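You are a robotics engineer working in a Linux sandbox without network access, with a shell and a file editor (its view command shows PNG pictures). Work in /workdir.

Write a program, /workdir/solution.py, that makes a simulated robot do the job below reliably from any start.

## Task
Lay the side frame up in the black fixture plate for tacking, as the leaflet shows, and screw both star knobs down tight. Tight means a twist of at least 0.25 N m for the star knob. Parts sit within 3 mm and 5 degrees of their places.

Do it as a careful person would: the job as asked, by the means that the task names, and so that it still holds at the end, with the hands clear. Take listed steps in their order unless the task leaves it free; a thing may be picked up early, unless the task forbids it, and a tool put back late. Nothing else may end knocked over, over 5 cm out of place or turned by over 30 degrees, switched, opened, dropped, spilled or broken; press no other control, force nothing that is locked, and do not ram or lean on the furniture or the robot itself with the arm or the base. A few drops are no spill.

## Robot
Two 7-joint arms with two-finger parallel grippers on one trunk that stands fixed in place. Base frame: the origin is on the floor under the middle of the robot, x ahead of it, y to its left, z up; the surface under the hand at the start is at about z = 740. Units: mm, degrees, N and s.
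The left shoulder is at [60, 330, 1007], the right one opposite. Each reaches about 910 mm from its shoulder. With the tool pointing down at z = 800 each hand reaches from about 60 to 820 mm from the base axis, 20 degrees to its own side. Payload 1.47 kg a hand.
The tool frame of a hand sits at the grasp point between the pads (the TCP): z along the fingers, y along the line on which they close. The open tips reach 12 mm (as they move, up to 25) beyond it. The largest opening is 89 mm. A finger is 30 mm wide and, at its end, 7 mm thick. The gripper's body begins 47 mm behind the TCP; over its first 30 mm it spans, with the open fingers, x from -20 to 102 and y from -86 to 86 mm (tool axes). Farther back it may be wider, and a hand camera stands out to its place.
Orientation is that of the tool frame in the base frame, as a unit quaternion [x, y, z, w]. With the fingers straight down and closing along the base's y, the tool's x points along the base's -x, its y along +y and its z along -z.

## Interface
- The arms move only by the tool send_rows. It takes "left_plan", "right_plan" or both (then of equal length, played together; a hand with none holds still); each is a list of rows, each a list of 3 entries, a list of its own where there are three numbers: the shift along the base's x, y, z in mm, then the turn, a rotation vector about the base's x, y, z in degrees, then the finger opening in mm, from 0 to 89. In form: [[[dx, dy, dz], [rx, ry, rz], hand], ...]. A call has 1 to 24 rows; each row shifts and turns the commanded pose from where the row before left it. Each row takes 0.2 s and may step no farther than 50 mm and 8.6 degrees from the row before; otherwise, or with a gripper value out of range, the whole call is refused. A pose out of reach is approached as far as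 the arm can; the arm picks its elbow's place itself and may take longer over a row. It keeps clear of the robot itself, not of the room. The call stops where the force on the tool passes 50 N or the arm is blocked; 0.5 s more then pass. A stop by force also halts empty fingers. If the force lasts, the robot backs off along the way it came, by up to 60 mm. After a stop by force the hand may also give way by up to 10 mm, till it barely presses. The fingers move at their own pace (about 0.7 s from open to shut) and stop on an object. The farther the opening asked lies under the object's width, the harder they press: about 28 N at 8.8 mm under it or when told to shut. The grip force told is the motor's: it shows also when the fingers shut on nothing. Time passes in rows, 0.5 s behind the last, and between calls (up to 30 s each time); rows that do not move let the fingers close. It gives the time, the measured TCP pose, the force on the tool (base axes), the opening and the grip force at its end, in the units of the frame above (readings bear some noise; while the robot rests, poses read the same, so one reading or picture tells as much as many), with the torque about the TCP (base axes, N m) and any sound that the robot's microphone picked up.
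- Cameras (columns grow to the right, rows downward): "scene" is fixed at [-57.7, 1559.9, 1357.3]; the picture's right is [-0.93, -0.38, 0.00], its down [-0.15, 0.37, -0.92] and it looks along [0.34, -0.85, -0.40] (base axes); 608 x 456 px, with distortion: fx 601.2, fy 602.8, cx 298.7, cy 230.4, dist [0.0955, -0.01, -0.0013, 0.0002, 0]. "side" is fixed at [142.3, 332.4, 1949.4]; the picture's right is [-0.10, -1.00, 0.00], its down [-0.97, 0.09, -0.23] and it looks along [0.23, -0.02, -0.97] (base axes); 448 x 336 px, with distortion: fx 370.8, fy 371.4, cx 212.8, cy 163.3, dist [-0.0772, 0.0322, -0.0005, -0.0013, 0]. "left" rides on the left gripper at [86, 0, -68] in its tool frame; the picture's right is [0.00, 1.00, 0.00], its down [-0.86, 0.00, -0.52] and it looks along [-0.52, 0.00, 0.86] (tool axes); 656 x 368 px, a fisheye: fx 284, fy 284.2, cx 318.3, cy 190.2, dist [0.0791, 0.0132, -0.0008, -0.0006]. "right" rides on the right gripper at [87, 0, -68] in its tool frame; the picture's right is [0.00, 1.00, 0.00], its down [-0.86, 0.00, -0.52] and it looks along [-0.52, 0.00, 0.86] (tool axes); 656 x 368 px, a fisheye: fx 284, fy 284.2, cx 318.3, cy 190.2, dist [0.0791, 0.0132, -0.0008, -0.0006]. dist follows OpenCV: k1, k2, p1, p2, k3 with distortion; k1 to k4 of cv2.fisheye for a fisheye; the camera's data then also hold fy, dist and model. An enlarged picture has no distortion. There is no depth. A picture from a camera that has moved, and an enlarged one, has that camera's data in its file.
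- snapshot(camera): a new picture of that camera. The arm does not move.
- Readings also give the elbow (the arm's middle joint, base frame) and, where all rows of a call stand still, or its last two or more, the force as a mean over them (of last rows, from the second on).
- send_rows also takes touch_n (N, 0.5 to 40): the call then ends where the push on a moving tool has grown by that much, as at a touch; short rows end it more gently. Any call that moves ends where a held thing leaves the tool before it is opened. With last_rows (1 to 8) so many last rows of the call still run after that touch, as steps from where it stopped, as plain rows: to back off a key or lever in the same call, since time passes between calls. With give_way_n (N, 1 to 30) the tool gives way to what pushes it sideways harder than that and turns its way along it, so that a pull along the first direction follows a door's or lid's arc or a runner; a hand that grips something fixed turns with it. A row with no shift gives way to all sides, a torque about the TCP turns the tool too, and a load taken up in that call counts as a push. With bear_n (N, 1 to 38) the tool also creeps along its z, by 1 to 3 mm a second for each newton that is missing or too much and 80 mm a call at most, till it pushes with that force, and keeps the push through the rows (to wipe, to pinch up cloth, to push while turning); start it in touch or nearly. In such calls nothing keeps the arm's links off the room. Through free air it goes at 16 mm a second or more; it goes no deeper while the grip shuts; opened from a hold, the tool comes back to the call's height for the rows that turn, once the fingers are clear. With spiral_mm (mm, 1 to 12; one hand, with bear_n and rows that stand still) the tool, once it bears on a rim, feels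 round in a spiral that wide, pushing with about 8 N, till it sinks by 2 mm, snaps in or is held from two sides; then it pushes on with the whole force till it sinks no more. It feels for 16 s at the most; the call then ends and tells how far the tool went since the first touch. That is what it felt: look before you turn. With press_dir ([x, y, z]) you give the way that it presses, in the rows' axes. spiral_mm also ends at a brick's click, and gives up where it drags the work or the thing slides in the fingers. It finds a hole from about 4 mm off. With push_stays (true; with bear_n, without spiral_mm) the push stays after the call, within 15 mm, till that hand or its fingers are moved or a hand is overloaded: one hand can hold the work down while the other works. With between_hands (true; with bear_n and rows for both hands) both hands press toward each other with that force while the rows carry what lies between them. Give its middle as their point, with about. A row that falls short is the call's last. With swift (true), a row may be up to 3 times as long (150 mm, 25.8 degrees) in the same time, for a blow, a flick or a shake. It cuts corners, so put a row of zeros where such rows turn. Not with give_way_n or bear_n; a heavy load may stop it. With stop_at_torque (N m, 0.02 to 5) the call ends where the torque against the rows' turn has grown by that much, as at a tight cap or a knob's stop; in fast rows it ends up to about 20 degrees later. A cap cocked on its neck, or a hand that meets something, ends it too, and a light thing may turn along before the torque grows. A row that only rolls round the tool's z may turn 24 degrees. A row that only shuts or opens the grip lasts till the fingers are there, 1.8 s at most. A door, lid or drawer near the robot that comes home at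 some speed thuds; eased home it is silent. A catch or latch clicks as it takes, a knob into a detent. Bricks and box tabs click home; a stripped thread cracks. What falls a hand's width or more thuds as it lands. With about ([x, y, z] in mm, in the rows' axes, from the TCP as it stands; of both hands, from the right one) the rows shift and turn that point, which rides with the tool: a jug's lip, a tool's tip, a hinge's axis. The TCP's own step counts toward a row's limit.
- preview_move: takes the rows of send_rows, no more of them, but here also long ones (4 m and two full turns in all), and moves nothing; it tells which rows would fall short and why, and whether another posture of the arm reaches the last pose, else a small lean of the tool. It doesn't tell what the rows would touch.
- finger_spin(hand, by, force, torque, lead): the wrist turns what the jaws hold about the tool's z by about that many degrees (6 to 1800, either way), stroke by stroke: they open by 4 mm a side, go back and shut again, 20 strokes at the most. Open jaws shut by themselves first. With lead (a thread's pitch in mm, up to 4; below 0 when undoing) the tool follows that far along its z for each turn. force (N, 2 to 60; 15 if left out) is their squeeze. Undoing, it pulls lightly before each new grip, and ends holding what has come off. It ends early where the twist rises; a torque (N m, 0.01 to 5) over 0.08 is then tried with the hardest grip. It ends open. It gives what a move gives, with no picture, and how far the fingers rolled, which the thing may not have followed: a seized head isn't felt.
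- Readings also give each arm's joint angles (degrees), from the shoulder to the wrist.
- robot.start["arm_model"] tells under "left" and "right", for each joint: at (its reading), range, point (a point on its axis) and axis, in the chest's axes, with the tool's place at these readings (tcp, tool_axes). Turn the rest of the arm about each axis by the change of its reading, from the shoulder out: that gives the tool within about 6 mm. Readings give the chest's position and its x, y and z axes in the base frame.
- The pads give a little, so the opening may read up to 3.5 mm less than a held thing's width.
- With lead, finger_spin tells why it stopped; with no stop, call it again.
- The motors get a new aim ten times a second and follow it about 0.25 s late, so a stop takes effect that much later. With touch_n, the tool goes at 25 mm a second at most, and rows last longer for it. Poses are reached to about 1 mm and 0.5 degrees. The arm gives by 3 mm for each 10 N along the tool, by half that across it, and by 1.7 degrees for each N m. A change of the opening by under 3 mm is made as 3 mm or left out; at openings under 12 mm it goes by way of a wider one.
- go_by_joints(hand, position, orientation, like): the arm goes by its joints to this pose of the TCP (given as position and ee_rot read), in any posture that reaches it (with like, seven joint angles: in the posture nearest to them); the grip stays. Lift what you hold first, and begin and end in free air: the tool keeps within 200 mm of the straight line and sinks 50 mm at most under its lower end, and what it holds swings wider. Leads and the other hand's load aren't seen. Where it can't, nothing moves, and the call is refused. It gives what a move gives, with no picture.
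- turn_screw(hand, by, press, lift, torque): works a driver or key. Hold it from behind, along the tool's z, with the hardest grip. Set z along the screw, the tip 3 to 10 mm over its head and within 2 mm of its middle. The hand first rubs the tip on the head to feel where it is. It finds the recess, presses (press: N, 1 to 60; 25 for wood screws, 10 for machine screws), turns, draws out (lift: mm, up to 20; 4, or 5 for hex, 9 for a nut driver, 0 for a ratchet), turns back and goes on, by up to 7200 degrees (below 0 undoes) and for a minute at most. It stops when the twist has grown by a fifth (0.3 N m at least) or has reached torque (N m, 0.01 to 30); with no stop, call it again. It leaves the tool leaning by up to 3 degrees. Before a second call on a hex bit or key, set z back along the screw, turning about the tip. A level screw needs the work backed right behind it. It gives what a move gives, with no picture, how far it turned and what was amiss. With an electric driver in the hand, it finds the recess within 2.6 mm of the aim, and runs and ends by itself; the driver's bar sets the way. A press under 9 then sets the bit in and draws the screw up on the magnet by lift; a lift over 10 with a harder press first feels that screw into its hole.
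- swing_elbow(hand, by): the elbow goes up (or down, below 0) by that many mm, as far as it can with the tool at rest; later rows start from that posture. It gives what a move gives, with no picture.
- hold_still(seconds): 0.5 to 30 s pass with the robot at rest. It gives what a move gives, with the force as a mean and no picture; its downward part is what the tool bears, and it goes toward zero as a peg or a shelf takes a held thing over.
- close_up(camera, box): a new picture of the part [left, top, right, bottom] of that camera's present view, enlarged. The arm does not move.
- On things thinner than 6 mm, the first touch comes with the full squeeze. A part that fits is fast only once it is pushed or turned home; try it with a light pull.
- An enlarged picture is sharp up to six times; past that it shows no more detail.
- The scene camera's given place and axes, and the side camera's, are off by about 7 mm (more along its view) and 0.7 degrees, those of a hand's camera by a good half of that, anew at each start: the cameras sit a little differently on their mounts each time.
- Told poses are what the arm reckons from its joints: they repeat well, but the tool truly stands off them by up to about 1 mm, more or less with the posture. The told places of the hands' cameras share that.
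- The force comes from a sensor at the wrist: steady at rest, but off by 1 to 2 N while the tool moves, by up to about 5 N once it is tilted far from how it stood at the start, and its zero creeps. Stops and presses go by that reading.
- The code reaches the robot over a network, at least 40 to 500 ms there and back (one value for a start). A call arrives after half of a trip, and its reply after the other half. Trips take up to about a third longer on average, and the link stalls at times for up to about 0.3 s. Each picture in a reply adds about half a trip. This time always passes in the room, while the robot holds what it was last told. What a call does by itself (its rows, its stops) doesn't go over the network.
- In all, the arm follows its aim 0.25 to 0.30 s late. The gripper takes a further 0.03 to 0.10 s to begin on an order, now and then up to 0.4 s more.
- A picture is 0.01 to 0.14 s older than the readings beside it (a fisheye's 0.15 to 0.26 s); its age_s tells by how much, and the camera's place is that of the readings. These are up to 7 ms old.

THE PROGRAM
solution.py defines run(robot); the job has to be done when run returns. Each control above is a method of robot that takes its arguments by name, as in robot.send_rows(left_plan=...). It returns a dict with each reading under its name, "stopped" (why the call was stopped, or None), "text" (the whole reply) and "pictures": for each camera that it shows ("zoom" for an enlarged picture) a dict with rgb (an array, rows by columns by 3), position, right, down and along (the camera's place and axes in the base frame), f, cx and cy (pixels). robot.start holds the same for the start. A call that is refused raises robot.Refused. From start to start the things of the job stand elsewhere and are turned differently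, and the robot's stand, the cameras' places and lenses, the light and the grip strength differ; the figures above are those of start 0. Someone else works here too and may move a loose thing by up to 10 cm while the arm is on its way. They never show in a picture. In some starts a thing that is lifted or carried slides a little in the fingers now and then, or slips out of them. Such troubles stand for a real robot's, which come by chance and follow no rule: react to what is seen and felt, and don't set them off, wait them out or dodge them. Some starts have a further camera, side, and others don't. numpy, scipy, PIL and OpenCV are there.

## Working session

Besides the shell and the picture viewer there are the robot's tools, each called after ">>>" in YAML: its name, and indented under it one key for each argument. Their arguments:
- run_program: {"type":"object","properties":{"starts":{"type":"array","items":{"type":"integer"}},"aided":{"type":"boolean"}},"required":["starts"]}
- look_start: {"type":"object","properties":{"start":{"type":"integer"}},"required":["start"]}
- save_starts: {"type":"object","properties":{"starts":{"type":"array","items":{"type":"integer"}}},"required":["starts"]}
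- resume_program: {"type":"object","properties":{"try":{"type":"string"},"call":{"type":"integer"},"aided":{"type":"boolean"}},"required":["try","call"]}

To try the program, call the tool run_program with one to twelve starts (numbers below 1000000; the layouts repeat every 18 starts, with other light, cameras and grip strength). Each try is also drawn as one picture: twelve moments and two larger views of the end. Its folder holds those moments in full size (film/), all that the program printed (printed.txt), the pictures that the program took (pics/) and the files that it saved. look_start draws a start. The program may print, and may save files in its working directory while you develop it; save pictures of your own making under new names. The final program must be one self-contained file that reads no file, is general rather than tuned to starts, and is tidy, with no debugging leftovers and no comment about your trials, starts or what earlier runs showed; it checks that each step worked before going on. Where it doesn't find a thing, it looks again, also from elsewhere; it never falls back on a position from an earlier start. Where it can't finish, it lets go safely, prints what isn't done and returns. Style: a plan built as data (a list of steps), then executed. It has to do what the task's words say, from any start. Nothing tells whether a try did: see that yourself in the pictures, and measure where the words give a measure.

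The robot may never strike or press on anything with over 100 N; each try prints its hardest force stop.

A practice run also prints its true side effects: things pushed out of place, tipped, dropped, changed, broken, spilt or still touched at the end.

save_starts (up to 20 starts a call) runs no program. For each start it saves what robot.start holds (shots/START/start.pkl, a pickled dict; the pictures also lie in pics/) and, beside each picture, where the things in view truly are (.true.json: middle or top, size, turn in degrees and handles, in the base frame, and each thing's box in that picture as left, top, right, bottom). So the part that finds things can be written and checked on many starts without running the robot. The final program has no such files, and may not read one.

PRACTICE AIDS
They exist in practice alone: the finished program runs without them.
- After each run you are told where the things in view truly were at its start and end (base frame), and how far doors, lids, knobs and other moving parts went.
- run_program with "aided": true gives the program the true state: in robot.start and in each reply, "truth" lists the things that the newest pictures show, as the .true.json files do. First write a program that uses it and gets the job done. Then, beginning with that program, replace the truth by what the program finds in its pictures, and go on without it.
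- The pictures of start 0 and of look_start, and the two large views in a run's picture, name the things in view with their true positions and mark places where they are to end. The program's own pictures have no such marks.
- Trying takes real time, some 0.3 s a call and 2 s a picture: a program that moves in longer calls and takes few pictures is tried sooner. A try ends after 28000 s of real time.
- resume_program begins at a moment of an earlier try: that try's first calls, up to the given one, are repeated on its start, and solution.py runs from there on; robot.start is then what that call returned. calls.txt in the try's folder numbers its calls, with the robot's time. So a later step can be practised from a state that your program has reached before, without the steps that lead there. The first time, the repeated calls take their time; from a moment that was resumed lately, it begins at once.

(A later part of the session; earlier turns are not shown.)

>>> run_program:
  starts: [141,142,143,144,145]

```text
start 141: the program ran to its end; ended at 392 s after 153 calls; force stops 0; side effects: none; picture: runs/044_start141/film.png
truly, at the start (base frame, mm): locating pin middle [737.0, 22.0, 782.0], turned 85.0 degrees; corner gusset middle [437.0, 550.0, 751.0], turned -81.0 degrees; locating pin middle [746.0, 143.0, 782.0], turned 16.0 degrees; corner gusset middle [574.0, 493.0, 751.0], turned -87.0 degrees; locating pin middle [465.0, -237.0, 782.0], turned 46.0 degrees; corner gusset middle [716.0, 472.0, 751.0], turned 12.0 degrees; locating pin middle [798.0, -54.0, 782.0], turned 174.0 degrees; corner gusset middle [442.0, 253.0, 751.0], turned 120.0 degrees; short cross tube middle [596.0, -272.0, 760.0], turned 29.0 degrees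; short cross tube middle [438.0, -93.0, 760.0], turned 3.0 degrees; short cross tube middle [476.0, -160.0, 760.0], turned 5.0 degrees; drilled rail middle [661.0, 617.0, 760.0], turned 3.0 degrees; clamp bar middle [574.0, -46.0, 747.0], turned -94.0 degrees; thrust collar middle [461.0, 136.0, 746.0], turned -139.0 degrees; drilled rail middle [582.0, 738.0, 760.0], turned 167.0 degrees; clamp bar middle [633.0, -61.0, 747.0], turned -89.0 degrees
truly, at the end (base frame, mm): locating pin middle [737.0, 22.0, 782.0], turned 85.0 degrees; corner gusset middle [437.0, 550.0, 751.0], turned -81.0 degrees; locating pin middle [746.0, 143.0, 782.0], turned 16.0 degrees; corner gusset middle [574.0, 493.0, 751.0], turned -87.0 degrees; locating pin middle [685.0, 391.0, 789.0], turned 105.0 degrees; corner gusset middle [716.0, 472.0, 751.0], turned 12.0 degrees; locating pin middle [798.0, -54.0, 782.0], turned 174.0 degrees; corner gusset middle [442.0, 253.0, 751.0], turned 120.0 degrees; short cross tube middle [596.0, -272.0, 760.0], turned 29.0 degrees; short cross tube middle [438.0, -93.0, 760.0], turned 3.0 degrees; short cross tube middle [476.0, -160.0, 760.0], turned 5.0 degrees; drilled rail middle [572.0, 803.0, 760.0], turned 46.0 degrees; clamp bar middle [574.0, -46.0, 747.0], turned -94.0 degrees; thrust collar middle [461.0, 136.0, 746.0], turned -139.0 degrees; drilled rail middle [403.0, 748.0, 760.0], turned 71.0 degrees; clamp bar middle [633.0, -61.0, 747.0], turned -89.0 degrees
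pin (80, 140): the rail was dropped for a test
pin (80, 140): the fingers did not shut on the rail

start 142: the program ran to its end; ended at 368 s after 145 calls; force stops 0; side effects: none; picture: runs/044_start142/film.png
truly, at the start (base frame, mm): locating pin middle [254.0, 36.0, 782.0], turned 160.0 degrees; corner gusset middle [293.0, 385.0, 751.0], turned -175.0 degrees; locating pin middle [580.0, -207.0, 782.0], turned 85.0 degrees; corner gusset middle [419.0, 407.0, 751.0], turned 162.0 degrees; locating pin middle [605.0, -159.0, 782.0], turned 149.0 degrees; corner gusset middle [606.0, 417.0, 751.0], turned -164.0 degrees; locating pin middle [380.0, -52.0, 782.0], turned -46.0 degrees; corner gusset middle [290.0, 165.0, 751.0], turned 100.0 degrees; short cross tube middle [271.0, -104.0, 760.0], turned 6.0 degrees; short cross tube middle [278.0, -353.0, 760.0], turned 163.0 degrees; short cross tube middle [523.0, -373.0, 760.0], turned 167.0 degrees; drilled rail middle [405.0, 510.0, 760.0], turned 0.0 degrees; clamp bar middle [418.0, -180.0, 747.0], turned -90.0 degrees; thrust collar middle [280.0, -22.0, 746.0], turned 58.0 degrees; drilled rail middle [403.0, 659.0, 760.0], turned 170.0 degrees; clamp bar middle [475.0, -157.0, 747.0], turned -90.0 degrees
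truly, at the end (base frame, mm): locating pin middle [254.0, 36.0, 782.0], turned 160.0 degrees; corner gusset middle [293.0, 385.0, 751.0], turned -175.0 degrees; locating pin middle [580.0, -207.0, 782.0], turned 85.0 degrees; corner gusset middle [419.0, 407.0, 751.0], turned 162.0 degrees; locating pin middle [605.0, -159.0, 782.0], turned 149.0 degrees; corner gusset middle [606.0, 417.0, 751.0], turned -164.0 degrees; locating pin middle [535.0, 290.0, 789.0], turned -2.0 degrees; corner gusset middle [290.0, 165.0, 751.0], turned 100.0 degrees; short cross tube middle [271.0, -104.0, 760.0], turned 6.0 degrees; short cross tube middle [278.0, -353.0, 760.0], turned 163.0 degrees; short cross tube middle [523.0, -373.0, 760.0], turned 167.0 degrees; drilled rail middle [548.0, 556.0, 760.0], turned -165.0 degrees; clamp bar middle [418.0, -180.0, 747.0], turned -90.0 degrees; thrust collar middle [280.0, -22.0, 746.0], turned 58.0 degrees; drilled rail middle [469.0, 741.0, 760.0], turned 18.0 degrees; clamp bar middle [475.0, -157.0, 747.0], turned -90.0 degrees
pin (80, 140): the rail was dropped for a test

start 143: the program ran to its end; ended at 309 s after 137 calls; force stops 0; side effects: none; picture: runs/044_start143/film.png
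truly, at the start (base frame, mm): locating pin middle [305.0, -48.0, 782.0], turned 11.0 degrees; corner gusset middle [273.0, 361.0, 751.0], turned -100.0 degrees; locating pin middle [602.0, 35.0, 782.0], turned -22.0 degrees; corner gusset middle [416.0, 367.0, 751.0], turned -80.0 degrees; locating pin middle [551.0, -372.0, 782.0], turned 59.0 degrees; corner gusset middle [533.0, 361.0, 751.0], turned -161.0 degrees; locating pin middle [576.0, -321.0, 782.0], turned 75.0 degrees; corner gusset middle [300.0, 87.0, 751.0], turned 91.0 degrees; short cross tube middle [413.0, -396.0, 760.0], turned -35.0 degrees; short cross tube middle [601.0, -120.0, 760.0], turned 87.0 degrees; short cross tube middle [286.0, -383.0, 760.0], turned -127.0 degrees; drilled rail middle [373.0, 450.0, 760.0], turned 0.0 degrees; clamp bar middle [303.0, -227.0, 747.0], turned 156.0 degrees; thrust collar middle [282.0, 181.0, 746.0], turned 88.0 degrees; drilled rail middle [449.0, 551.0, 760.0], turned 13.0 degrees; clamp bar middle [452.0, -189.0, 747.0], turned -96.0 degrees
truly, at the end (base frame, mm): locating pin middle [305.0, -48.0, 782.0], turned 11.0 degrees; corner gusset middle [273.0, 361.0, 751.0], turned -100.0 degrees; locating pin middle [535.0, 240.0, 789.0], turned -5.0 degrees; corner gusset middle [416.0, 367.0, 751.0], turned -80.0 degrees; locating pin middle [551.0, -372.0, 782.0], turned 59.0 degrees; corner gusset middle [533.0, 361.0, 751.0], turned -161.0 degrees; locating pin middle [576.0, -321.0, 782.0], turned 75.0 degrees; corner gusset middle [300.0, 87.0, 751.0], turned 91.0 degrees; short cross tube middle [413.0, -396.0, 760.0], turned -35.0 degrees; short cross tube middle [601.0, -120.0, 760.0], turned 87.0 degrees; short cross tube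 middle [286.0, -383.0, 760.0], turned -127.0 degrees; drilled rail middle [674.0, 481.0, 760.0], turned 15.0 degrees; clamp bar middle [303.0, -227.0, 747.0], turned 156.0 degrees; thrust collar middle [282.0, 181.0, 746.0], turned 88.0 degrees; drilled rail middle [470.0, 550.0, 760.0], turned 14.0 degrees; clamp bar middle [452.0, -189.0, 747.0], turned -96.0 degrees
pin (80, 140): the rail was dropped for a test

start 144: the program ran to its end; ended at 747 s after 357 calls; force stops 0; side effects: none; picture: runs/044_start144/film.png
truly, at the start (base frame, mm): locating pin middle [652.0, -133.0, 782.0], turned 151.0 degrees; corner gusset middle [282.0, 575.0, 751.0], turned 131.0 degrees; locating pin middle [377.0, -133.0, 782.0], turned -85.0 degrees; corner gusset middle [406.0, 538.0, 751.0], turned -94.0 degrees; locating pin middle [643.0, 16.0, 782.0], turned 176.0 degrees; corner gusset middle [566.0, 553.0, 751.0], turned -90.0 degrees; locating pin middle [361.0, -89.0, 782.0], turned 118.0 degrees; corner gusset middle [299.0, 275.0, 751.0], turned 116.0 degrees; short cross tube middle [279.0, 55.0, 760.0], turned -24.0 degrees; short cross tube middle [317.0, -34.0, 760.0], turned 5.0 degrees; short cross tube middle [255.0, -172.0, 760.0], turned -69.0 degrees; drilled rail middle [389.0, 816.0, 760.0], turned 172.0 degrees; clamp bar middle [419.0, -4.0, 747.0], turned -95.0 degrees; thrust collar middle [457.0, 650.0, 746.0], turned 3.0 degrees; drilled rail middle [413.0, 728.0, 760.0], turned -1.0 degrees; clamp bar middle [473.0, -54.0, 747.0], turned -93.0 degrees
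truly, at the end (base frame, mm): locating pin middle [652.0, -133.0, 782.0], turned 151.0 degrees; corner gusset middle [282.0, 575.0, 751.0], turned 131.0 degrees; locating pin middle [377.0, -133.0, 782.0], turned -85.0 degrees; corner gusset middle [406.0, 538.0, 751.0], turned -94.0 degrees; locating pin middle [643.0, 16.0, 782.0], turned 176.0 degrees; corner gusset middle [566.0, 553.0, 751.0], turned -90.0 degrees; locating pin middle [361.0, -89.0, 782.0], turned 118.0 degrees; corner gusset middle [299.0, 275.0, 751.0], turned 116.0 degrees; short cross tube middle [279.0, 55.0, 760.0], turned -24.0 degrees; short cross tube middle [317.0, -34.0, 760.0], turned 5.0 degrees; short cross tube middle [255.0, -172.0, 760.0], turned -69.0 degrees; drilled rail middle [635.0, 658.0, 760.0], turned 30.0 degrees; clamp bar middle [419.0, -4.0, 747.0], turned -95.0 degrees; thrust collar middle [457.0, 650.0, 746.0], turned 3.0 degrees; drilled rail middle [413.0, 725.0, 760.0], turned -1.0 degrees; clamp bar middle [473.0, -54.0, 747.0], turned -93.0 degrees
pin (80, 140): the rail was dropped for a test
pin (80, 140): the fingers met something on their way to the rail
Stopped: too many tries at the pin (80, 140). Not done: pin (80, 140), pin (80, -140), pin (-80, 140), pin (-80, -140), rail (80, 0), rail (-80, 0), cross tube (0, 140), cross tube (0, 0), cross tube (0, -140), gusset (80, 140), gusset (80, -140), gusset (-80, 140), gusset (-80, -140), clamp bar (0, 62), clamp bar (0, -62), collar (0, 62), collar (0, -62), star knob (0, 62), star knob (0, -62)

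start 145: the program ran to its end; ended at 341 s after 145 calls; force stops 0; side effects: none; picture: runs/044_start145/film.png
truly, at the start (base frame, mm): locating pin middle [613.0, -160.0, 782.0], turned -148.0 degrees; corner gusset middle [286.0, 496.0, 751.0], turned -87.0 degrees; locating pin middle [578.0, 17.0, 782.0], turned -173.0 degrees; corner gusset middle [400.0, 518.0, 751.0], turned -90.0 degrees; locating pin middle [650.0, -12.0, 782.0], turned -23.0 degrees; corner gusset middle [536.0, 499.0, 751.0], turned 110.0 degrees; locating pin middle [300.0, -110.0, 782.0], turned 85.0 degrees; corner gusset middle [296.0, 267.0, 751.0], turned 168.0 degrees; short cross tube middle [295.0, -4.0, 760.0], turned -169.0 degrees; short cross tube middle [387.0, -306.0, 760.0], turned -157.0 degrees; short cross tube middle [407.0, -221.0, 760.0], turned -179.0 degrees; drilled rail middle [393.0, 619.0, 760.0], turned -1.0 degrees; clamp bar middle [407.0, -81.0, 747.0], turned -94.0 degrees; thrust collar middle [205.0, 340.0, 746.0], turned -19.0 degrees; drilled rail middle [396.0, 724.0, 760.0], turned -16.0 degrees; clamp bar middle [471.0, -62.0, 747.0], turned -80.0 degrees
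truly, at the end (base frame, mm): locating pin middle [613.0, -160.0, 782.0], turned -148.0 degrees; corner gusset middle [286.0, 496.0, 751.0], turned -87.0 degrees; locating pin middle [578.0, 17.0, 782.0], turned -173.0 degrees; corner gusset middle [400.0, 518.0, 751.0], turned -90.0 degrees; locating pin middle [535.0, 390.0, 789.0], turned 8.0 degrees; corner gusset middle [536.0, 499.0, 751.0], turned 110.0 degrees; locating pin middle [300.0, -110.0, 782.0], turned 85.0 degrees; corner gusset middle [296.0, 267.0, 751.0], turned 168.0 degrees; short cross tube middle [295.0, -4.0, 760.0], turned -169.0 degrees; short cross tube middle [387.0, -306.0, 760.0], turned -157.0 degrees; short cross tube middle [407.0, -221.0, 760.0], turned -179.0 degrees; drilled rail middle [616.0, 713.0, 760.0], turned -39.0 degrees; clamp bar middle [407.0, -81.0, 747.0], turned -94.0 degrees; thrust collar middle [205.0, 340.0, 746.0], turned -19.0 degrees; drilled rail middle [499.0, 750.0, 760.0], turned -45.0 degrees; clamp bar middle [471.0, -62.0, 747.0], turned -80.0 degrees
pin (80, 140): the rail was dropped for a test
```

```bash
cd /workdir && ls runs | tail -12 && for s in 141 142 143 144 145; do echo == $s; grep -E 'INJECTED|TIPPED|ANY|MOVE|TROUBLE|DRAG|FIND rail' runs/044_start$s/trace.txt | cut -c1-220; done
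```

```text
042_start134
043_start135
043_start136
043_start137
043_start138
043_start139
043_start140
044_start141
044_start142
044_start143
044_start144
044_start145
== 141
[107|51] TIPPED rail [586.8 757.7 760.  -13.4  90. ] z [-0.23 -0.97  0.  ] [0, 1, 2, 3, 4, 5, 6, 7, 8, 9, 10, 11, 12, 13, 14, 15]
[107|51] TIPPED rail [660.5 637.3 760.    2.9  90. ] z [ 0.05 -1.    0.  ] [0, 1, 2, 3, 4, 5, 6, 7, 8, 9, 10, 11, 12, 13, 14, 15]
[107|51] FIND rail [(587.0, 758.0, -13.0), (660.0, 637.0, 3.0)] [0.96, 0.93, 0.58, 0.32, 0.31, 0.3]
[107|51] MOVE rail left ASIDE 63.4 pick [582.2 738.3 786.  -13.4   0. ] 51 put [525.  842.4 783.  180.   51. ] 51
[169|63] INJECTED rail [ 432.9  771.1  804.7 -130.9   36.1]
[169|63] TROUBLE the rail was dropped for a test
[185|70] FIND rail [(404.0, 748.0, 71.0)] [0.97]
[185|70] MOVE rail left ASIDE 49.2 pick [ 661.5  617.3  786.  -177.1    0. ] 51 put [ 569.6  780.4  783.  -135.    51. ] 51
[239|92] TIPPED rail [557.1 794.1 760.   44.9  90. ] z [ 0.71 -0.71  0.  ] [19, 20, 21]
[239|92] FIND rail [(557.0, 794.0, 45.0)] [1.0, 0.32]
[239|92] MOVE rail left ASIDE 48.3 pick [ 571.2  779.9  786.  -135.1    0. ] 51 put [ 646.2  656.6  783.  -150.    51. ] 51
[259|99] TROUBLE the fingers did not shut on the rail
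[276|110] TIPPED rail [644.7 746.7 760.   47.   90. ] z [ 0.73 -0.68  0.  ] [22, 23, 24]
[276|110] FIND rail [(645.0, 747.0, 47.0)] [0.99, 0.27]
[276|110] MOVE rail left ASIDE 54.6 pick [ 645.7  718.4  786.  -133.     0. ] 51 put [ 555.5  791.2  783.  -135.    51. ] 51
[328|133] FIND rail [(572.0, 803.0, 46.0)] [0.96, 0.29]
[345|136] MOVE pin left direct 0.1 pick [ 465.2 -236.9  802.8  120.     0. ] 21 put [ 685.1  390.7  809.8 -180.     0. ] 21
== 142
[108|52] TIPPED rail [404.8 530.  760.   -0.   90. ] z [-0. -1.  0.] [0, 1, 2, 3, 4, 5, 6, 7, 8, 9, 10, 11, 12, 13, 14, 15]
[108|52] TIPPED rail [406.4 679.  760.   -9.9  90. ] z [-0.17 -0.99  0.  ] [0, 1, 2, 3, 4, 5, 6, 7, 8, 9, 10, 11, 12, 13, 14, 15]
[108|52] FIND rail [(405.0, 530.0, -0.0), (406.0, 679.0, -10.0)] [0.89, 0.79, 0.33, 0.31, 0.29, 0.13]
[108|52] MOVE rail left ASIDE 61.5 pick [403.  659.3 786.   -9.9   0. ] 51 put [550.  717.4 783.  180.   51. ] 51
[167|64] INJECTED rail [ 550.9  716.7  818.6 -179.9   50.9]
[167|64] TROUBLE the rail was dropped for a test
[186|73] FIND rail [(469.0, 741.0, 18.0)] [0.97]
[186|73] MOVE rail left ASIDE 55.3 pick [404.8 510.  786.  180.    0. ] 51 put [452.  617.6 783.   15.   51. ] 51
[255|102] TIPPED rail [446.4 638.1 760.   14.6  90. ] z [ 0.25 -0.97  0.  ] [19, 20, 21]
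[255|102] FIND rail [(446.0, 638.0, 15.0)] [0.9, 0.22, 0.14]
[255|102] MOVE rail left ASIDE 50.5 pick [ 451.4  618.8  786.  -165.4    0. ] 51 put [ 548.   557.4  783.  -165.    51. ] 51
[307|124] FIND rail [(548.0, 557.0, 15.0)] [0.93]
[326|128] MOVE pin left direct 0.1 pick [380.  -51.7 802.8 135.    0. ] 21 put [534.9 290.3 809.8 180.    0. ] 21
== 143
[92|50] TIPPED rail [371.6 470.4 760.   -0.3  90. ] z [-0.01 -1.    0.  ] [0, 1, 2, 3, 4, 5, 6, 7, 8, 9, 10, 11, 12, 13, 14, 15]
[92|50] TIPPED rail [443.7 570.6 760.   12.6  90. ] z [ 0.22 -0.98  0.  ] [0, 1, 2, 3, 4, 5, 6, 7, 8, 9, 10, 11, 12, 13, 14, 15]
[92|50] FIND rail [(372.0, 470.0, -0.0), (444.0, 571.0, 13.0)] [0.96, 0.86, 0.31, 0.3, 0.28, 0.25]
[92|50] MOVE rail left ASIDE 53.9 pick [ 448.1  551.   786.  -167.4    0. ] 51 put [ 448.   632.4  783.  -165.    51. ] 51
[136|58] INJECTED rail [ 467.   594.9  805.8 -165.9   35.2]
[136|58] TROUBLE the rail was dropped for a test
[158|71] FIND rail [(470.0, 551.0, 14.0)] [0.92, 0.39]
[158|71] MOVE rail left ASIDE 54.7 pick [371.5 450.4 786.  179.7   0. ] 51 put [ 473.   632.4  783.  -165.    51. ] 51
[211|95] TIPPED rail [470.  650.4 760.   15.2  90. ] z [ 0.26 -0.97  0.  ] [19, 20, 21]
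[211|95] FIND rail [(470.0, 650.0, 15.0)] [0.92]
[211|95] MOVE rail left ASIDE 49.4 pick [ 475.2  631.1  786.  -164.8    0. ] 51 put [ 673.   482.4  783.  -165.    51. ] 51
[258|119] FIND rail [(673.0, 481.0, 15.0)] [0.97]
[275|123] MOVE pin left direct 0.0 pick [602.   35.5 802.8 150.    0. ] 21 put [535.  240.2 809.8 165.    0. ] 21
== 144
[100|54] TIPPED rail [413.1 748.1 760.   -1.2  90. ] z [-0.02 -1.    0.  ] [0, 1, 2, 3, 4, 5, 6, 7, 8, 9, 10, 11, 12, 13, 14, 15]
[100|54] TIPPED rail [392.2 836.2 760.   -8.1  90. ] z [-0.14 -0.99  0.  ] [0, 1, 2, 3, 4, 5, 6, 7, 8, 9, 10, 11, 12, 13, 14, 15]
[100|54] FIND rail [(413.0, 748.0, -1.0), (392.0, 836.0, -8.0)] [0.92, 0.88, 0.49, 0.37, 0.34, 0.33]
[100|54] MOVE rail left ASIDE 49.3 pick [412.7 728.1 786.  178.8   0. ] 51 put [ 621.2  681.6  783.  -150.    51. ] 51
[148|65] INJECTED rail [ 422.7  720.1  806.  -178.6    4.9]
[148|65] TROUBLE the rail was dropped for a test
[168|76] FIND rail [(414.0, 725.0, -1.0)] [0.96, 0.44, 0.42, 0.31]
[168|76] MOVE rail left ASIDE 64.4 pick [389.4 816.4 786.   -8.1   0. ] 51 put [475.  892.4 783.  180.   51. ] 51
[225|104] TIPPED rail [475.8 914.3 760.    0.1  90. ] z [ 0. -1.  0.] [19, 20, 21]
[225|104] FIND rail [(476.0, 914.0, 0.0)] [0.97, 0.53, 0.13, 0.12, 0.12, 0.12]
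[225|104] MOVE rail left ASIDE 64.9 pick [ 475.8  894.3  780.  -179.9    0. ] 51 put [ 635.   657.7  780.  -150.     0. ] 51
[268|126] TIPPED rail [625.5 675.9 760.   30.1  90. ] z [ 0.5  -0.86  0.  ] [22, 23, 24]
[268|126] FIND rail [(626.0, 676.0, 30.0)] [1.0, 0.57]
[268|126] MOVE rail left ASIDE 80.5 pick [ 627.8  654.1  784.4 -149.9   20. ] 51 put [ 436.5  833.6  839.5 -145.     0. ] 51
[318|150] TIPPED rail [413.  864.9 760.   28.1  90. ] z [ 0.47 -0.88  0.  ] [25, 26, 27]
[318|150] FIND rail [(413.0, 865.0, 28.0)] [0.98, 0.36, 0.35, 0.23, 0.2, 0.01]
[318|150] MOVE rail left ASIDE 64.5 pick [ 422.5  847.2  780.  -151.9    0. ] 51 put [ 635.   657.7  780.  -150.     0. ] 51
[331|154] TROUBLE the fingers met something on their way to the rail
[349|165] TIPPED rail [494.  900.8 760.   27.7  90. ] z [ 0.46 -0.89  0.  ] [28, 29, 30]
[349|165] FIND rail [(494.0, 901.0, 28.0)] [1.0, 0.41, 0.24, 0.03]
[349|165] MOVE rail left ASIDE 67.8 pick [ 500.2  881.5  779.7 -152.3   10. ] 51 put [ 637.9  659.7  807.5 -140.     0. ] 51
[391|186] TIPPED rail [623.9 674.5 760.   40.2  90. ] z [ 0.65 -0.76  0.  ] [31, 32, 33]
[391|186] FIND rail [(624.0, 674.0, 40.0)] [0.96, 0.53]
[391|186] MOVE rail left ASIDE 81.4 pick [ 616.3  641.9  778.8 -139.8   20. ] 51 put [ 421.1  822.8  840.4 -145.     0. ] 51
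[437|207] TIPPED rail [412.6 866.9 760.   28.4  90. ] z [ 0.48 -0.88  0.  ] [34, 35, 36]
[437|207] FIND rail [(413.0, 867.0, 28.0)] [0.97, 0.38, 0.37, 0.27, 0.18, 0.06]
[437|207] MOVE rail left ASIDE 64.5 pick [ 422.1  849.3  780.  -151.6    0. ] 51 put [ 635.   657.7  780.  -150.     0. ] 51
[484|232] TIPPED rail [624.4 674.9 760.   30.2  90. ] z [ 0.5  -0.86  0.  ] [37, 38, 39]
[484|232] FIND rail [(624.0, 675.0, 30.0)] [0.94, 0.6]
[484|232] MOVE rail left ASIDE 79.6 pick [ 631.5  655.9  779.7 -149.8   10. ] 51 put [ 433.5  831.9  807.5 -155.     0. ] 51
[531|256] TIPPED rail [422.1 852.1 760.   23.6  90. ] z [ 0.4  -0.92  0.  ] [40, 41, 42]
[531|256] FIND rail [(422.0, 852.0, 24.0)] [0.98, 0.36, 0.35, 0.23, 0.21, 0.01]
[531|256] MOVE rail left ASIDE 64.4 pick [ 430.1  833.8  780.  -156.4    0. ] 51 put [ 635.   657.7  780.  -150.     0. ] 51
[576|278] TIPPED rail [626.1 676.2 760.   30.1  90. ] z [ 0.5  -0.87  0.  ] [43, 44, 45]
[576|278] FIND rail [(626.0, 676.0, 30.0)] [0.97, 0.57]
[576|278] MOVE rail left ASIDE 80.5 pick [ 628.5  654.4  784.4 -149.9   20. ] 51 put [ 436.5  833.6  839.5 -145.     0. ] 51
[624|302] TIPPED rail [412.9 867.7 760.   28.   90. ] z [ 0.47 -0.88  0.  ] [46, 47, 48]
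[624|302] FIND rail [(413.0, 868.0, 28.0)] [1.0, 0.38, 0.36, 0.23, 0.22, 0.02]
[624|302] MOVE rail left ASIDE 64.6 pick [ 422.3  850.   780.  -152.     0. ] 51 put [ 635.   657.7  780.  -150.     0. ] 51
[668|324] TIPPED rail [625.5 676.3 760.   30.3  90. ] z [ 0.5  -0.86  0.  ] [49, 50, 51]
[668|324] FIND rail [(626.0, 676.0, 30.0)] [0.99]
[668|324] MOVE rail left ASIDE 80.5 pick [ 627.9  654.5  784.4 -149.7   20. ] 51 put [ 436.5  833.6  839.5 -145.     0. ] 51
[713|346] TIPPED rail [412.2 867.4 760.   28.4  90. ] z [ 0.48 -0.88  0.  ] [52, 53, 54]
[713|346] FIND rail [(412.0, 867.0, 28.0)] [0.95, 0.24, 0.22, 0.03, 0.01]
[713|346] MOVE rail left ASIDE 64.5 pick [ 421.8  849.8  780.  -151.6    0. ] 51 put [ 635.   657.7  780.  -150.     0. ] 51
[742|357] TROUBLE too many tries at the pin (80, 140)
== 145
[96|54] TIPPED rail [393.  639.7 760.   -1.1  90. ] z [-0.02 -1.    0.  ] [0, 1, 2, 3, 4, 5, 6, 7, 8, 9, 10, 11, 12, 13, 14, 15]
[96|54] TIPPED rail [401.  742.8 760.  -16.1  90. ] z [-0.28 -0.96  0.  ] [0, 1, 2, 3, 4, 5, 6, 7, 8, 9, 10, 11, 12, 13, 14, 15]
[96|54] FIND rail [(393.0, 640.0, -1.0), (401.0, 743.0, -16.0)] [0.96, 0.9, 0.32, 0.3, 0.29, 0.25]
[96|54] MOVE rail left ASIDE 63.8 pick [395.5 723.5 786.  -16.1   0. ] 51 put [450.  817.4 783.  180.   51. ] 51
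[151|64] INJECTED rail [324.2 683.9 845.4 -93.7  23.5]
[151|64] TROUBLE the rail was dropped for a test
[168|75] FIND rail [] [0.43, 0.36, 0.19, 0.16]
[188|87] FIND rail [] [0.44, 0.41, 0.28, 0.21, 0.11, 0.07]
[188|87] ANY rail [19, 20, 21, 22] spot [324.2 683.9 785. ] sure 0.54 mid [316.59 689.72 789.93] z [-0.02  0.19  0.98] truth None None None
[188|87] ANY rail [19, 20, 21, 22] spot [324.2 683.9 785. ] sure 0.54 mid [316.42 689.64 789.85] z [0.   0.19 0.98] truth None None None
[188|87] TIPPED rail [316.4 685.8 770.2  93.8  11.1] z [0.   0.19 0.98] [19, 20, 21, 22]
[188|87] MOVE rail left ASIDE 18.5 pick [316.4 693.5 809.5 -86.2  11.1] 51 put [500. 750. 780. -45.   0.] 51
[235|97] MOVE rail left ASIDE 91.5 pick [389.1 619.7 779.7 178.9  10. ] 51 put [613.5 708.6 807.5 145.    0. ] 51
[283|121] FIND rail [(616.0, 714.0, -39.0)] [0.92]
[301|125] MOVE pin left direct 0.0 pick [650.  -10.8 802.8 150.    0. ] 21 put [ 534.5  390.1  809.8 -180.     0. ] 21
```

```bash
cd /workdir && wc -l src/*.py && cat src/h_plan.py
```

```text
   118 src/a_geom.py
   168 src/b_parts.py
   294 src/c_view.py
    91 src/d_kin.py
   340 src/e_hand.py
    98 src/f_tipped.py
    85 src/g_bench.py
   244 src/h_plan.py
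   487 src/i_job.py
   190 src/z_debug.py
  2115 total


# ---------------------------------------------------------------- the plan

@dataclass(eq=False)
class Part:
    """How a kind of part is taken where it stands flat."""
    shape: Shape
    width: float           # between the pads
    spots: list            # (cost, x, y, height of the fingertips, yaw of the tool) in its own frame
    tilts: tuple
    entry: float = 0.0     # how far above its place it first meets the pin, stud or hole
    gives: tuple = ()      # (cost, yaw, roll): turns that the shutting fingers may give it
    slack: float = 0.0     # how much farther than other parts it can slide down between the pads
    push: float = 6.0      # the force with which it is tried on its place

    @cached_property
    def grips(self):
        """(cost, the tool's pose in the part's frame, the part's pose when it is set down); the first is wanted."""
        grips, back = [], frame(z=15 - fingertip(self.width))
        for (cost, x, y, low, yaw), tilt in product(self.spots, self.tilts):
            z = low + 15 * (np.cos(np.radians(tilt)) + abs(np.sin(np.radians(tilt))))
            grips.append((cost + abs(tilt) / 3 + 3 * (tilt < 0), pointing_down(x, y, z, yaw, tilt) @ back, np.eye(4)))
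        return grips

    def reaches(self, grip):
        """The poses from which the shutting fingers bring the part into this grip, each with a cost."""
        tip = frame(*apply(grip, [0, 0, fingertip(self.width)]), heading(grip))
        for cost, yaw, roll in ((0, 0, 0), *self.gives):
            lift = (self.width / 2 + 10) * abs(np.sin(np.radians(roll)))
            yield cost, frame(z=lift, yaw=yaw) @ tip @ frame(roll=roll) @ inverse(tip) @ grip


@dataclass(eq=False)
class Pinch(Part):
    """How a part is taken where it lies tipped; a spot is (cost, x, y, z, yaw, roll) between the pads."""
    tilts: tuple = tuple(range(-170, 180, 10))
    leans: tuple = (0, 20, 40)     # how far from upright it may be set down
    depths: tuple = (12, 7, 3)     # how far the fingertips reach beyond the spot
    sides: tuple = (0, 10, -10)    # how far the pads' middle lies beside it

    @cached_property
    def grips(self):
        grips, tip, hand = [], fingertip(self.width), hand_cloud(self.width, self.width + 6)
        for (cost, *spot, yaw, roll), tilt, depth, side in product(self.spots, self.tilts, self.depths, self.sides):
            grip = frame(*spot, yaw, roll=roll) @ DOWN @ frame(pitch=tilt) @ frame(side, 0, depth - tip)
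            x, y, z = apply(inverse(grip), self.shape.points).T
            cost += max(self.depths) - depth + abs(side) / 2
            if np.any((abs(x) < 17) & (z < tip + 1) & (abs(y) > self.width / 2 + 2.5) | (abs(x) < 115) & (z < -42)):
                continue
            slant = np.degrees(np.arccos(np.clip(-grip[2, 2], -1, 1)))
            for left in self.leans:
                rest = nudge(np.r_[0, 0, 0, left * unit(np.cross(UP, grip[:3, 2]))])
                rest = raised(rest, -apply(rest, self.shape.corners)[:, 2].min())
                if abs(slant - left) < 52 and apply(rest @ grip, hand)[:, 2].min() > 1.5:
                    grips.append((cost + abs(slant - left) / 8 + left / 2, grip, rest))
                    break
        return grips


def along(low, *offsets):
    """Spots along a part's x axis; a positive offset leaves its middle on the camera's side."""
    return [(cost, offset, 0, low, 0) for cost, offset in ((0, 0), *offsets)]


def across(z, reach=0, rolls=(0,), yaws=(0,)):
    """Pinches across a part's x axis, up to reach from its middle."""
    return [(abs(x) / 3, x, 0, z, yaw, roll) for x, yaw, roll in product(range(-reach, reach + 1, 20), yaws, rolls)]


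ROLLS = ((14, 0, 10), (14, 0, -10))
PINS = Part(PIN, 10, [(0, 0, 0, 38, 0), (3, 0, 0, 47, 0)], (0, 15, -15, 27, -27, 38), 18, slack=18, push=14)
RAILS = Part(RAIL, 40, along(18, (8, 15), (8, -15)), (0, 12, -12, 24), 58, ROLLS)
TUBES = Part(TUBE, 40, along(20, (5, -22), (6, 22), (16, -36)) + [(1, 0, 0, 24, 0)], (0, 12, -12, 24, -24), 40, ROLLS)
GUSSETS = Part(GUSSET, 4, [(abs(y) / 5, 31.9, y, 5.5, yaw) for y in (0, 15, -15) for yaw in (90, -90)],
               (0, 10, -10, 20, -20), 18)
BARS = Part(BAR, 22, along(2.5, (8, 18), (10, -18), (18, 35), (35, 55)), (0, 10, -10, 20, -20, 30, 40), 36, ROLLS)
COLLARS = Part(COLLAR, 25, along(2.5, (4, 7), (4, -7), (12, 10), (12, -10)), (0, 10, -10, 19, -19, -27), 22)
KNOBS = Part(KNOB, 38.3, along(4, (4, 6), (4, -6)), (0, 10, -10, 20, -20, -28), 0,
             ((4, 12, 0), (4, -12, 0), (7, 22, 0), (7, -22, 0)))
HANDLING = {part.shape: part for part in (PINS, RAILS, TUBES, GUSSETS, BARS, COLLARS, KNOBS)}

SIDEWAYS = (90, -90)
PINCHES = [Pinch(PIN, 22, across(22), leans=(0, 97)),
           Pinch(PIN, 10, [(z / 8, 0, 0, z, 0, 0) for z in (35, 45, 55, 70)], leans=(0, 97)),
           Pinch(PIN, 12, [(10, 0, 0, 8, 0, 0)], leans=(97,)),
           Pinch(RAIL, 40, across(20, 40), depths=(4, -2, -8), sides=(0,)),
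           Pinch(RAIL, 40, across(20, 20, SIDEWAYS), (0,), leans=(39,), depths=(4, -2, -8), sides=(0,)),
           Pinch(RAIL, 40, across(20, 40, SIDEWAYS), leans=(90,), depths=(4, -2), sides=(0,)),
           Pinch(TUBE, 40, across(20, 40, (0, 90)), depths=(4, -2, -8), sides=(0,)),
           Pinch(GUSSET, 4, [(abs(y) / 5, 31.9, y, 18, yaw, 0) for y in (0, 20, -20) for yaw in SIDEWAYS]),
           Pinch(BAR, 22, across(7, 60), depths=(8, 4, 1), sides=(0,)),
           Pinch(BAR, 14, across(7, 20, SIDEWAYS), (0,), leans=(45,), depths=(0, -4), sides=(0,)),
           Pinch(BAR, 14, across(7, 40, SIDEWAYS), leans=(90,), depths=(4, -4), sides=(0,)),
           Pinch(COLLAR, 25, across(6)),
           Pinch(COLLAR, 12, across(6, rolls=SIDEWAYS), (0,), leans=(50,), depths=(0, -5), sides=(0,)),
           Pinch(KNOB, 40, across(17, yaws=(0, 30)), leans=(0, 15, 48, 90))]


@dataclass(eq=False)
class Step:
    """A part goes to its place in the plate's frame; a knob is then screwed down by travel."""
    part: Part
    place: np.ndarray
    travel: float = 0.0

    def __str__(self):
        return f"{self.part.shape.name} ({self.place[0, 3]:.0f}, {self.place[1, 3]:.0f})"


PLAN = ([Step(PINS, frame(80 * x, 140 * y, 7)) for x, y in CORNERS]
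        + [Step(RAILS, frame(x, 0, 33, 90)) for x in (80, -80)]
        + [Step(TUBES, frame(0, y, 33)) for y in SEATS]
        + [Step(GUSSETS, frame(80 * x, 140 * y, 73, np.degrees(np.arctan2(-y, -x)))) for x, y in CORNERS]
        + [Step(BARS, frame(0, y, 73)) for y in STUDS]
        + [Step(COLLARS, frame(0, y, 87)) for y in STUDS]
        + [Step(KNOBS, frame(0, y, 109), travel=10) for y in STUDS])
# The gussets can still swing on their pins, so they are looked over once more at the end.
LOOK_OVER = [step for step in PLAN if step.part is GUSSETS]
# Large parts are looked for first, so that their ends and corners are not taken for small ones.
STOCK = {part: sum(step.part is part for step in PLAN) for part in (RAILS, TUBES, GUSSETS, BARS, COLLARS, KNOBS, PINS)}


# ---------------------------------------------------------------- ways to take and lay a part

CROWDING = {-1: np.inf, 0: 40, 1.5: 14, 3: 5, 6: 1.5, 9: 0, 21: 0}  # the cost of a margin round the fingers
AWKWARD = 22  # the cost from which a detour may pay
DETOUR = 14
DRAG = 120


@dataclass
class Move:
    """One way to take a thing and bring it to a seat."""
    cost: float
    hand: Hand
    thing: Thing
    part: Part                # None if the thing is not gripped, but dragged
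    reach: np.ndarray         # the tool's pose in the thing's frame, as it lies
    grip: np.ndarray          # the same, once it is held
    opening: float
    seat: np.ndarray          # the thing's pose when it is let go; for a mere pick, relative to what it stands on
    release: float = 0.0
    step: Step = None         # the step that it completes, unless it only sets the thing aside


def cheapest(moves):
    return min(filter(None, moves), key=lambda move: move.cost, default=None)


def cost_of(move):
    return move.cost if move else np.inf


def finger_room(part, tool, relief):
    """The cost of opening and shutting the fingers at this pose, and the opening to use."""
    return min((extra + CROWDING[relief.room(apply(tool, hand_cloud(part.width, part.width + play)))],
                part.width + play) for extra, play in ((0, 11), (4, 6)))


def alike(shape, pose):
    """All the poses in which the thing would look the same."""
    return [pose @ frame(yaw=yaw) for yaw in np.arange(0, 360, shape.period or 15)]


def backed_off(tool):
    """The pose just above the tool's from which it can come down without moving across the pads."""
    way = UP - tool[2, 1] * tool[:3, 1]
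    return frame(*25 * way / way[2]) @ tool


def way_out(tool):
    """The poses by which a finger comes out from under a leaning part, while the other one tips that over."""
    level = frame(*-16 * unit(tool[:2, 2])) @ tool
    return [level, level @ frame(z=-20)] if abs(tool[2, 1]) > 0.3 else []


def can_work_at(hand, tool, relief):
    """Whether the hand reaches this pose, can leave it, and can open wide above it."""
    lift = relief.lift(apply(tool, hand_cloud(Hand.WIDE)))
    return (lift < 130 < hand.chain.headroom(tool)
            and all(hand.chain.solve(pose) is not None for pose in [tool] + way_out(tool)))


def picks(hand, thing, relief, centred=False):
    """The ways for this hand to take the thing, the cheapest first."""
    shape, moves = thing.shape, []
    parts = [part for part in PINCHES if part.shape is shape] if thing.tipped else [HANDLING[shape]]
    grips = [(part, cost + extra, reach, grip, rest) for part in parts for cost, grip, rest in part.grips
             for extra, reach in part.reaches(grip)
             if not (centred and lean(grip) + apart(grip, np.eye(4)) > 1)]
    for (part, cost, reach, grip, rest), turn in product(grips, alike(shape, np.eye(4))):
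        tool = thing.pose @ turn @ reach
        if tool[2, 2] < -0.52 and abs(tool[2, 1]) < 0.45 and hand.chain.headroom(tool) > 130:
            crowding, opening = finger_room(part, tool, relief)
            cost += crowding + abs(hand.chain.roll_for(tool)) / 100
            cost += thing.tipped * (lean(tool) / 8 + 30 * abs(tool[2, 1]))
            cost += DETOUR * sum(distance(tool, snag) < 35 for snag in hand.snags)
            moves.append(Move(cost, hand, thing, part, turn @ reach, grip, opening, rest))
    return (move for move in sorted(moves, key=cost_of)
            if move.cost < np.inf and can_work_at(hand, thing.pose @ move.reach, relief))


def best_move(hand, thing, places, relief, step=None):
    """The cheapest way for this hand to bring the thing to one of the places, or None."""
    to_screw, chain, best = bool(step and step.travel), hand.chain, None
    for pick in islice(picks(hand, thing, relief, to_screw), 400):
        if pick.cost >= cost_of(best):
            break
        roll = 130 * chain.sense if to_screw else chain.roll_for(thing.pose @ pick.reach)
        for place in places:
            seat = place @ pick.seat
            tool = seat @ pick.grip
            cost = pick.cost + abs(chain.roll_for(tool) - roll) / (10 if to_screw else 150)
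            if not step:  # a part that stays tipped is best taken up again if it points across the arm
                cost += apart(seat, thing.pose) / 100 + 30 * abs(seat[:2, 2] @ unit(seat[:2, 3] - chain.shoulder[:2]))
            if cost < cost_of(best) and chain.headroom(tool) > 130:
                crowding, release = finger_room(pick.part, tool, relief)
                if cost + crowding < cost_of(best) and can_work_at(hand, tool, relief):
                    best = replace(pick, cost=cost + crowding, seat=seat, release=release, step=step)
    return best


def drags(hand, thing, relief, opening=6):
    """Ways to slide the thing off with the fingertips on top of it, the shortest first."""
    body, (x, y, _) = apply(thing.pose, thing.shape.points), apply(thing.pose, thing.shape.middle)
    z = body[np.argsort(np.linalg.norm(body[:, :2] - [x, y], axis=1))[:16], 2].max()

    def is_free(tool):
        return relief.room(apply(tool, hand_cloud(opening))) >= 0

    tools = [pointing_down(x, y, z, yaw, tilt) @ frame(15 * np.sign(tilt), 0, -fingertip(opening))
             for tilt, yaw in product((0, 15, -15, 30, -30), range(0, 360, 15))]
    tools = [tool for tool in tools if is_free(tool) and can_work_at(hand, tool, relief)]
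    for length, way in product((30, 55, 90, 140), range(0, 360, 15)):
        shifts = [frame(*far * frame(yaw=way)[:2, 0]) for far in range(5, length + 1, 5)]
        seat = shifts[-1] @ thing.pose
        if within(relief.outline, seat[:3, 3]) > 50 and all(
                np.all(relief.height(apply(shift, body)) < body[:, 2] + 3) for shift in shifts):
            for tool in sorted(tools, key=lambda tool: abs(wrap(heading(tool) - way, 180)) + lean(tool)):
                if all(is_free(shift @ tool) for shift in shifts) and can_work_at(hand, shifts[-1] @ tool, relief):
                    reach = inverse(thing.pose) @ tool
                    yield Move(DRAG + length / 10, hand, thing, None, reach, reach, opening, seat)
                    break
```

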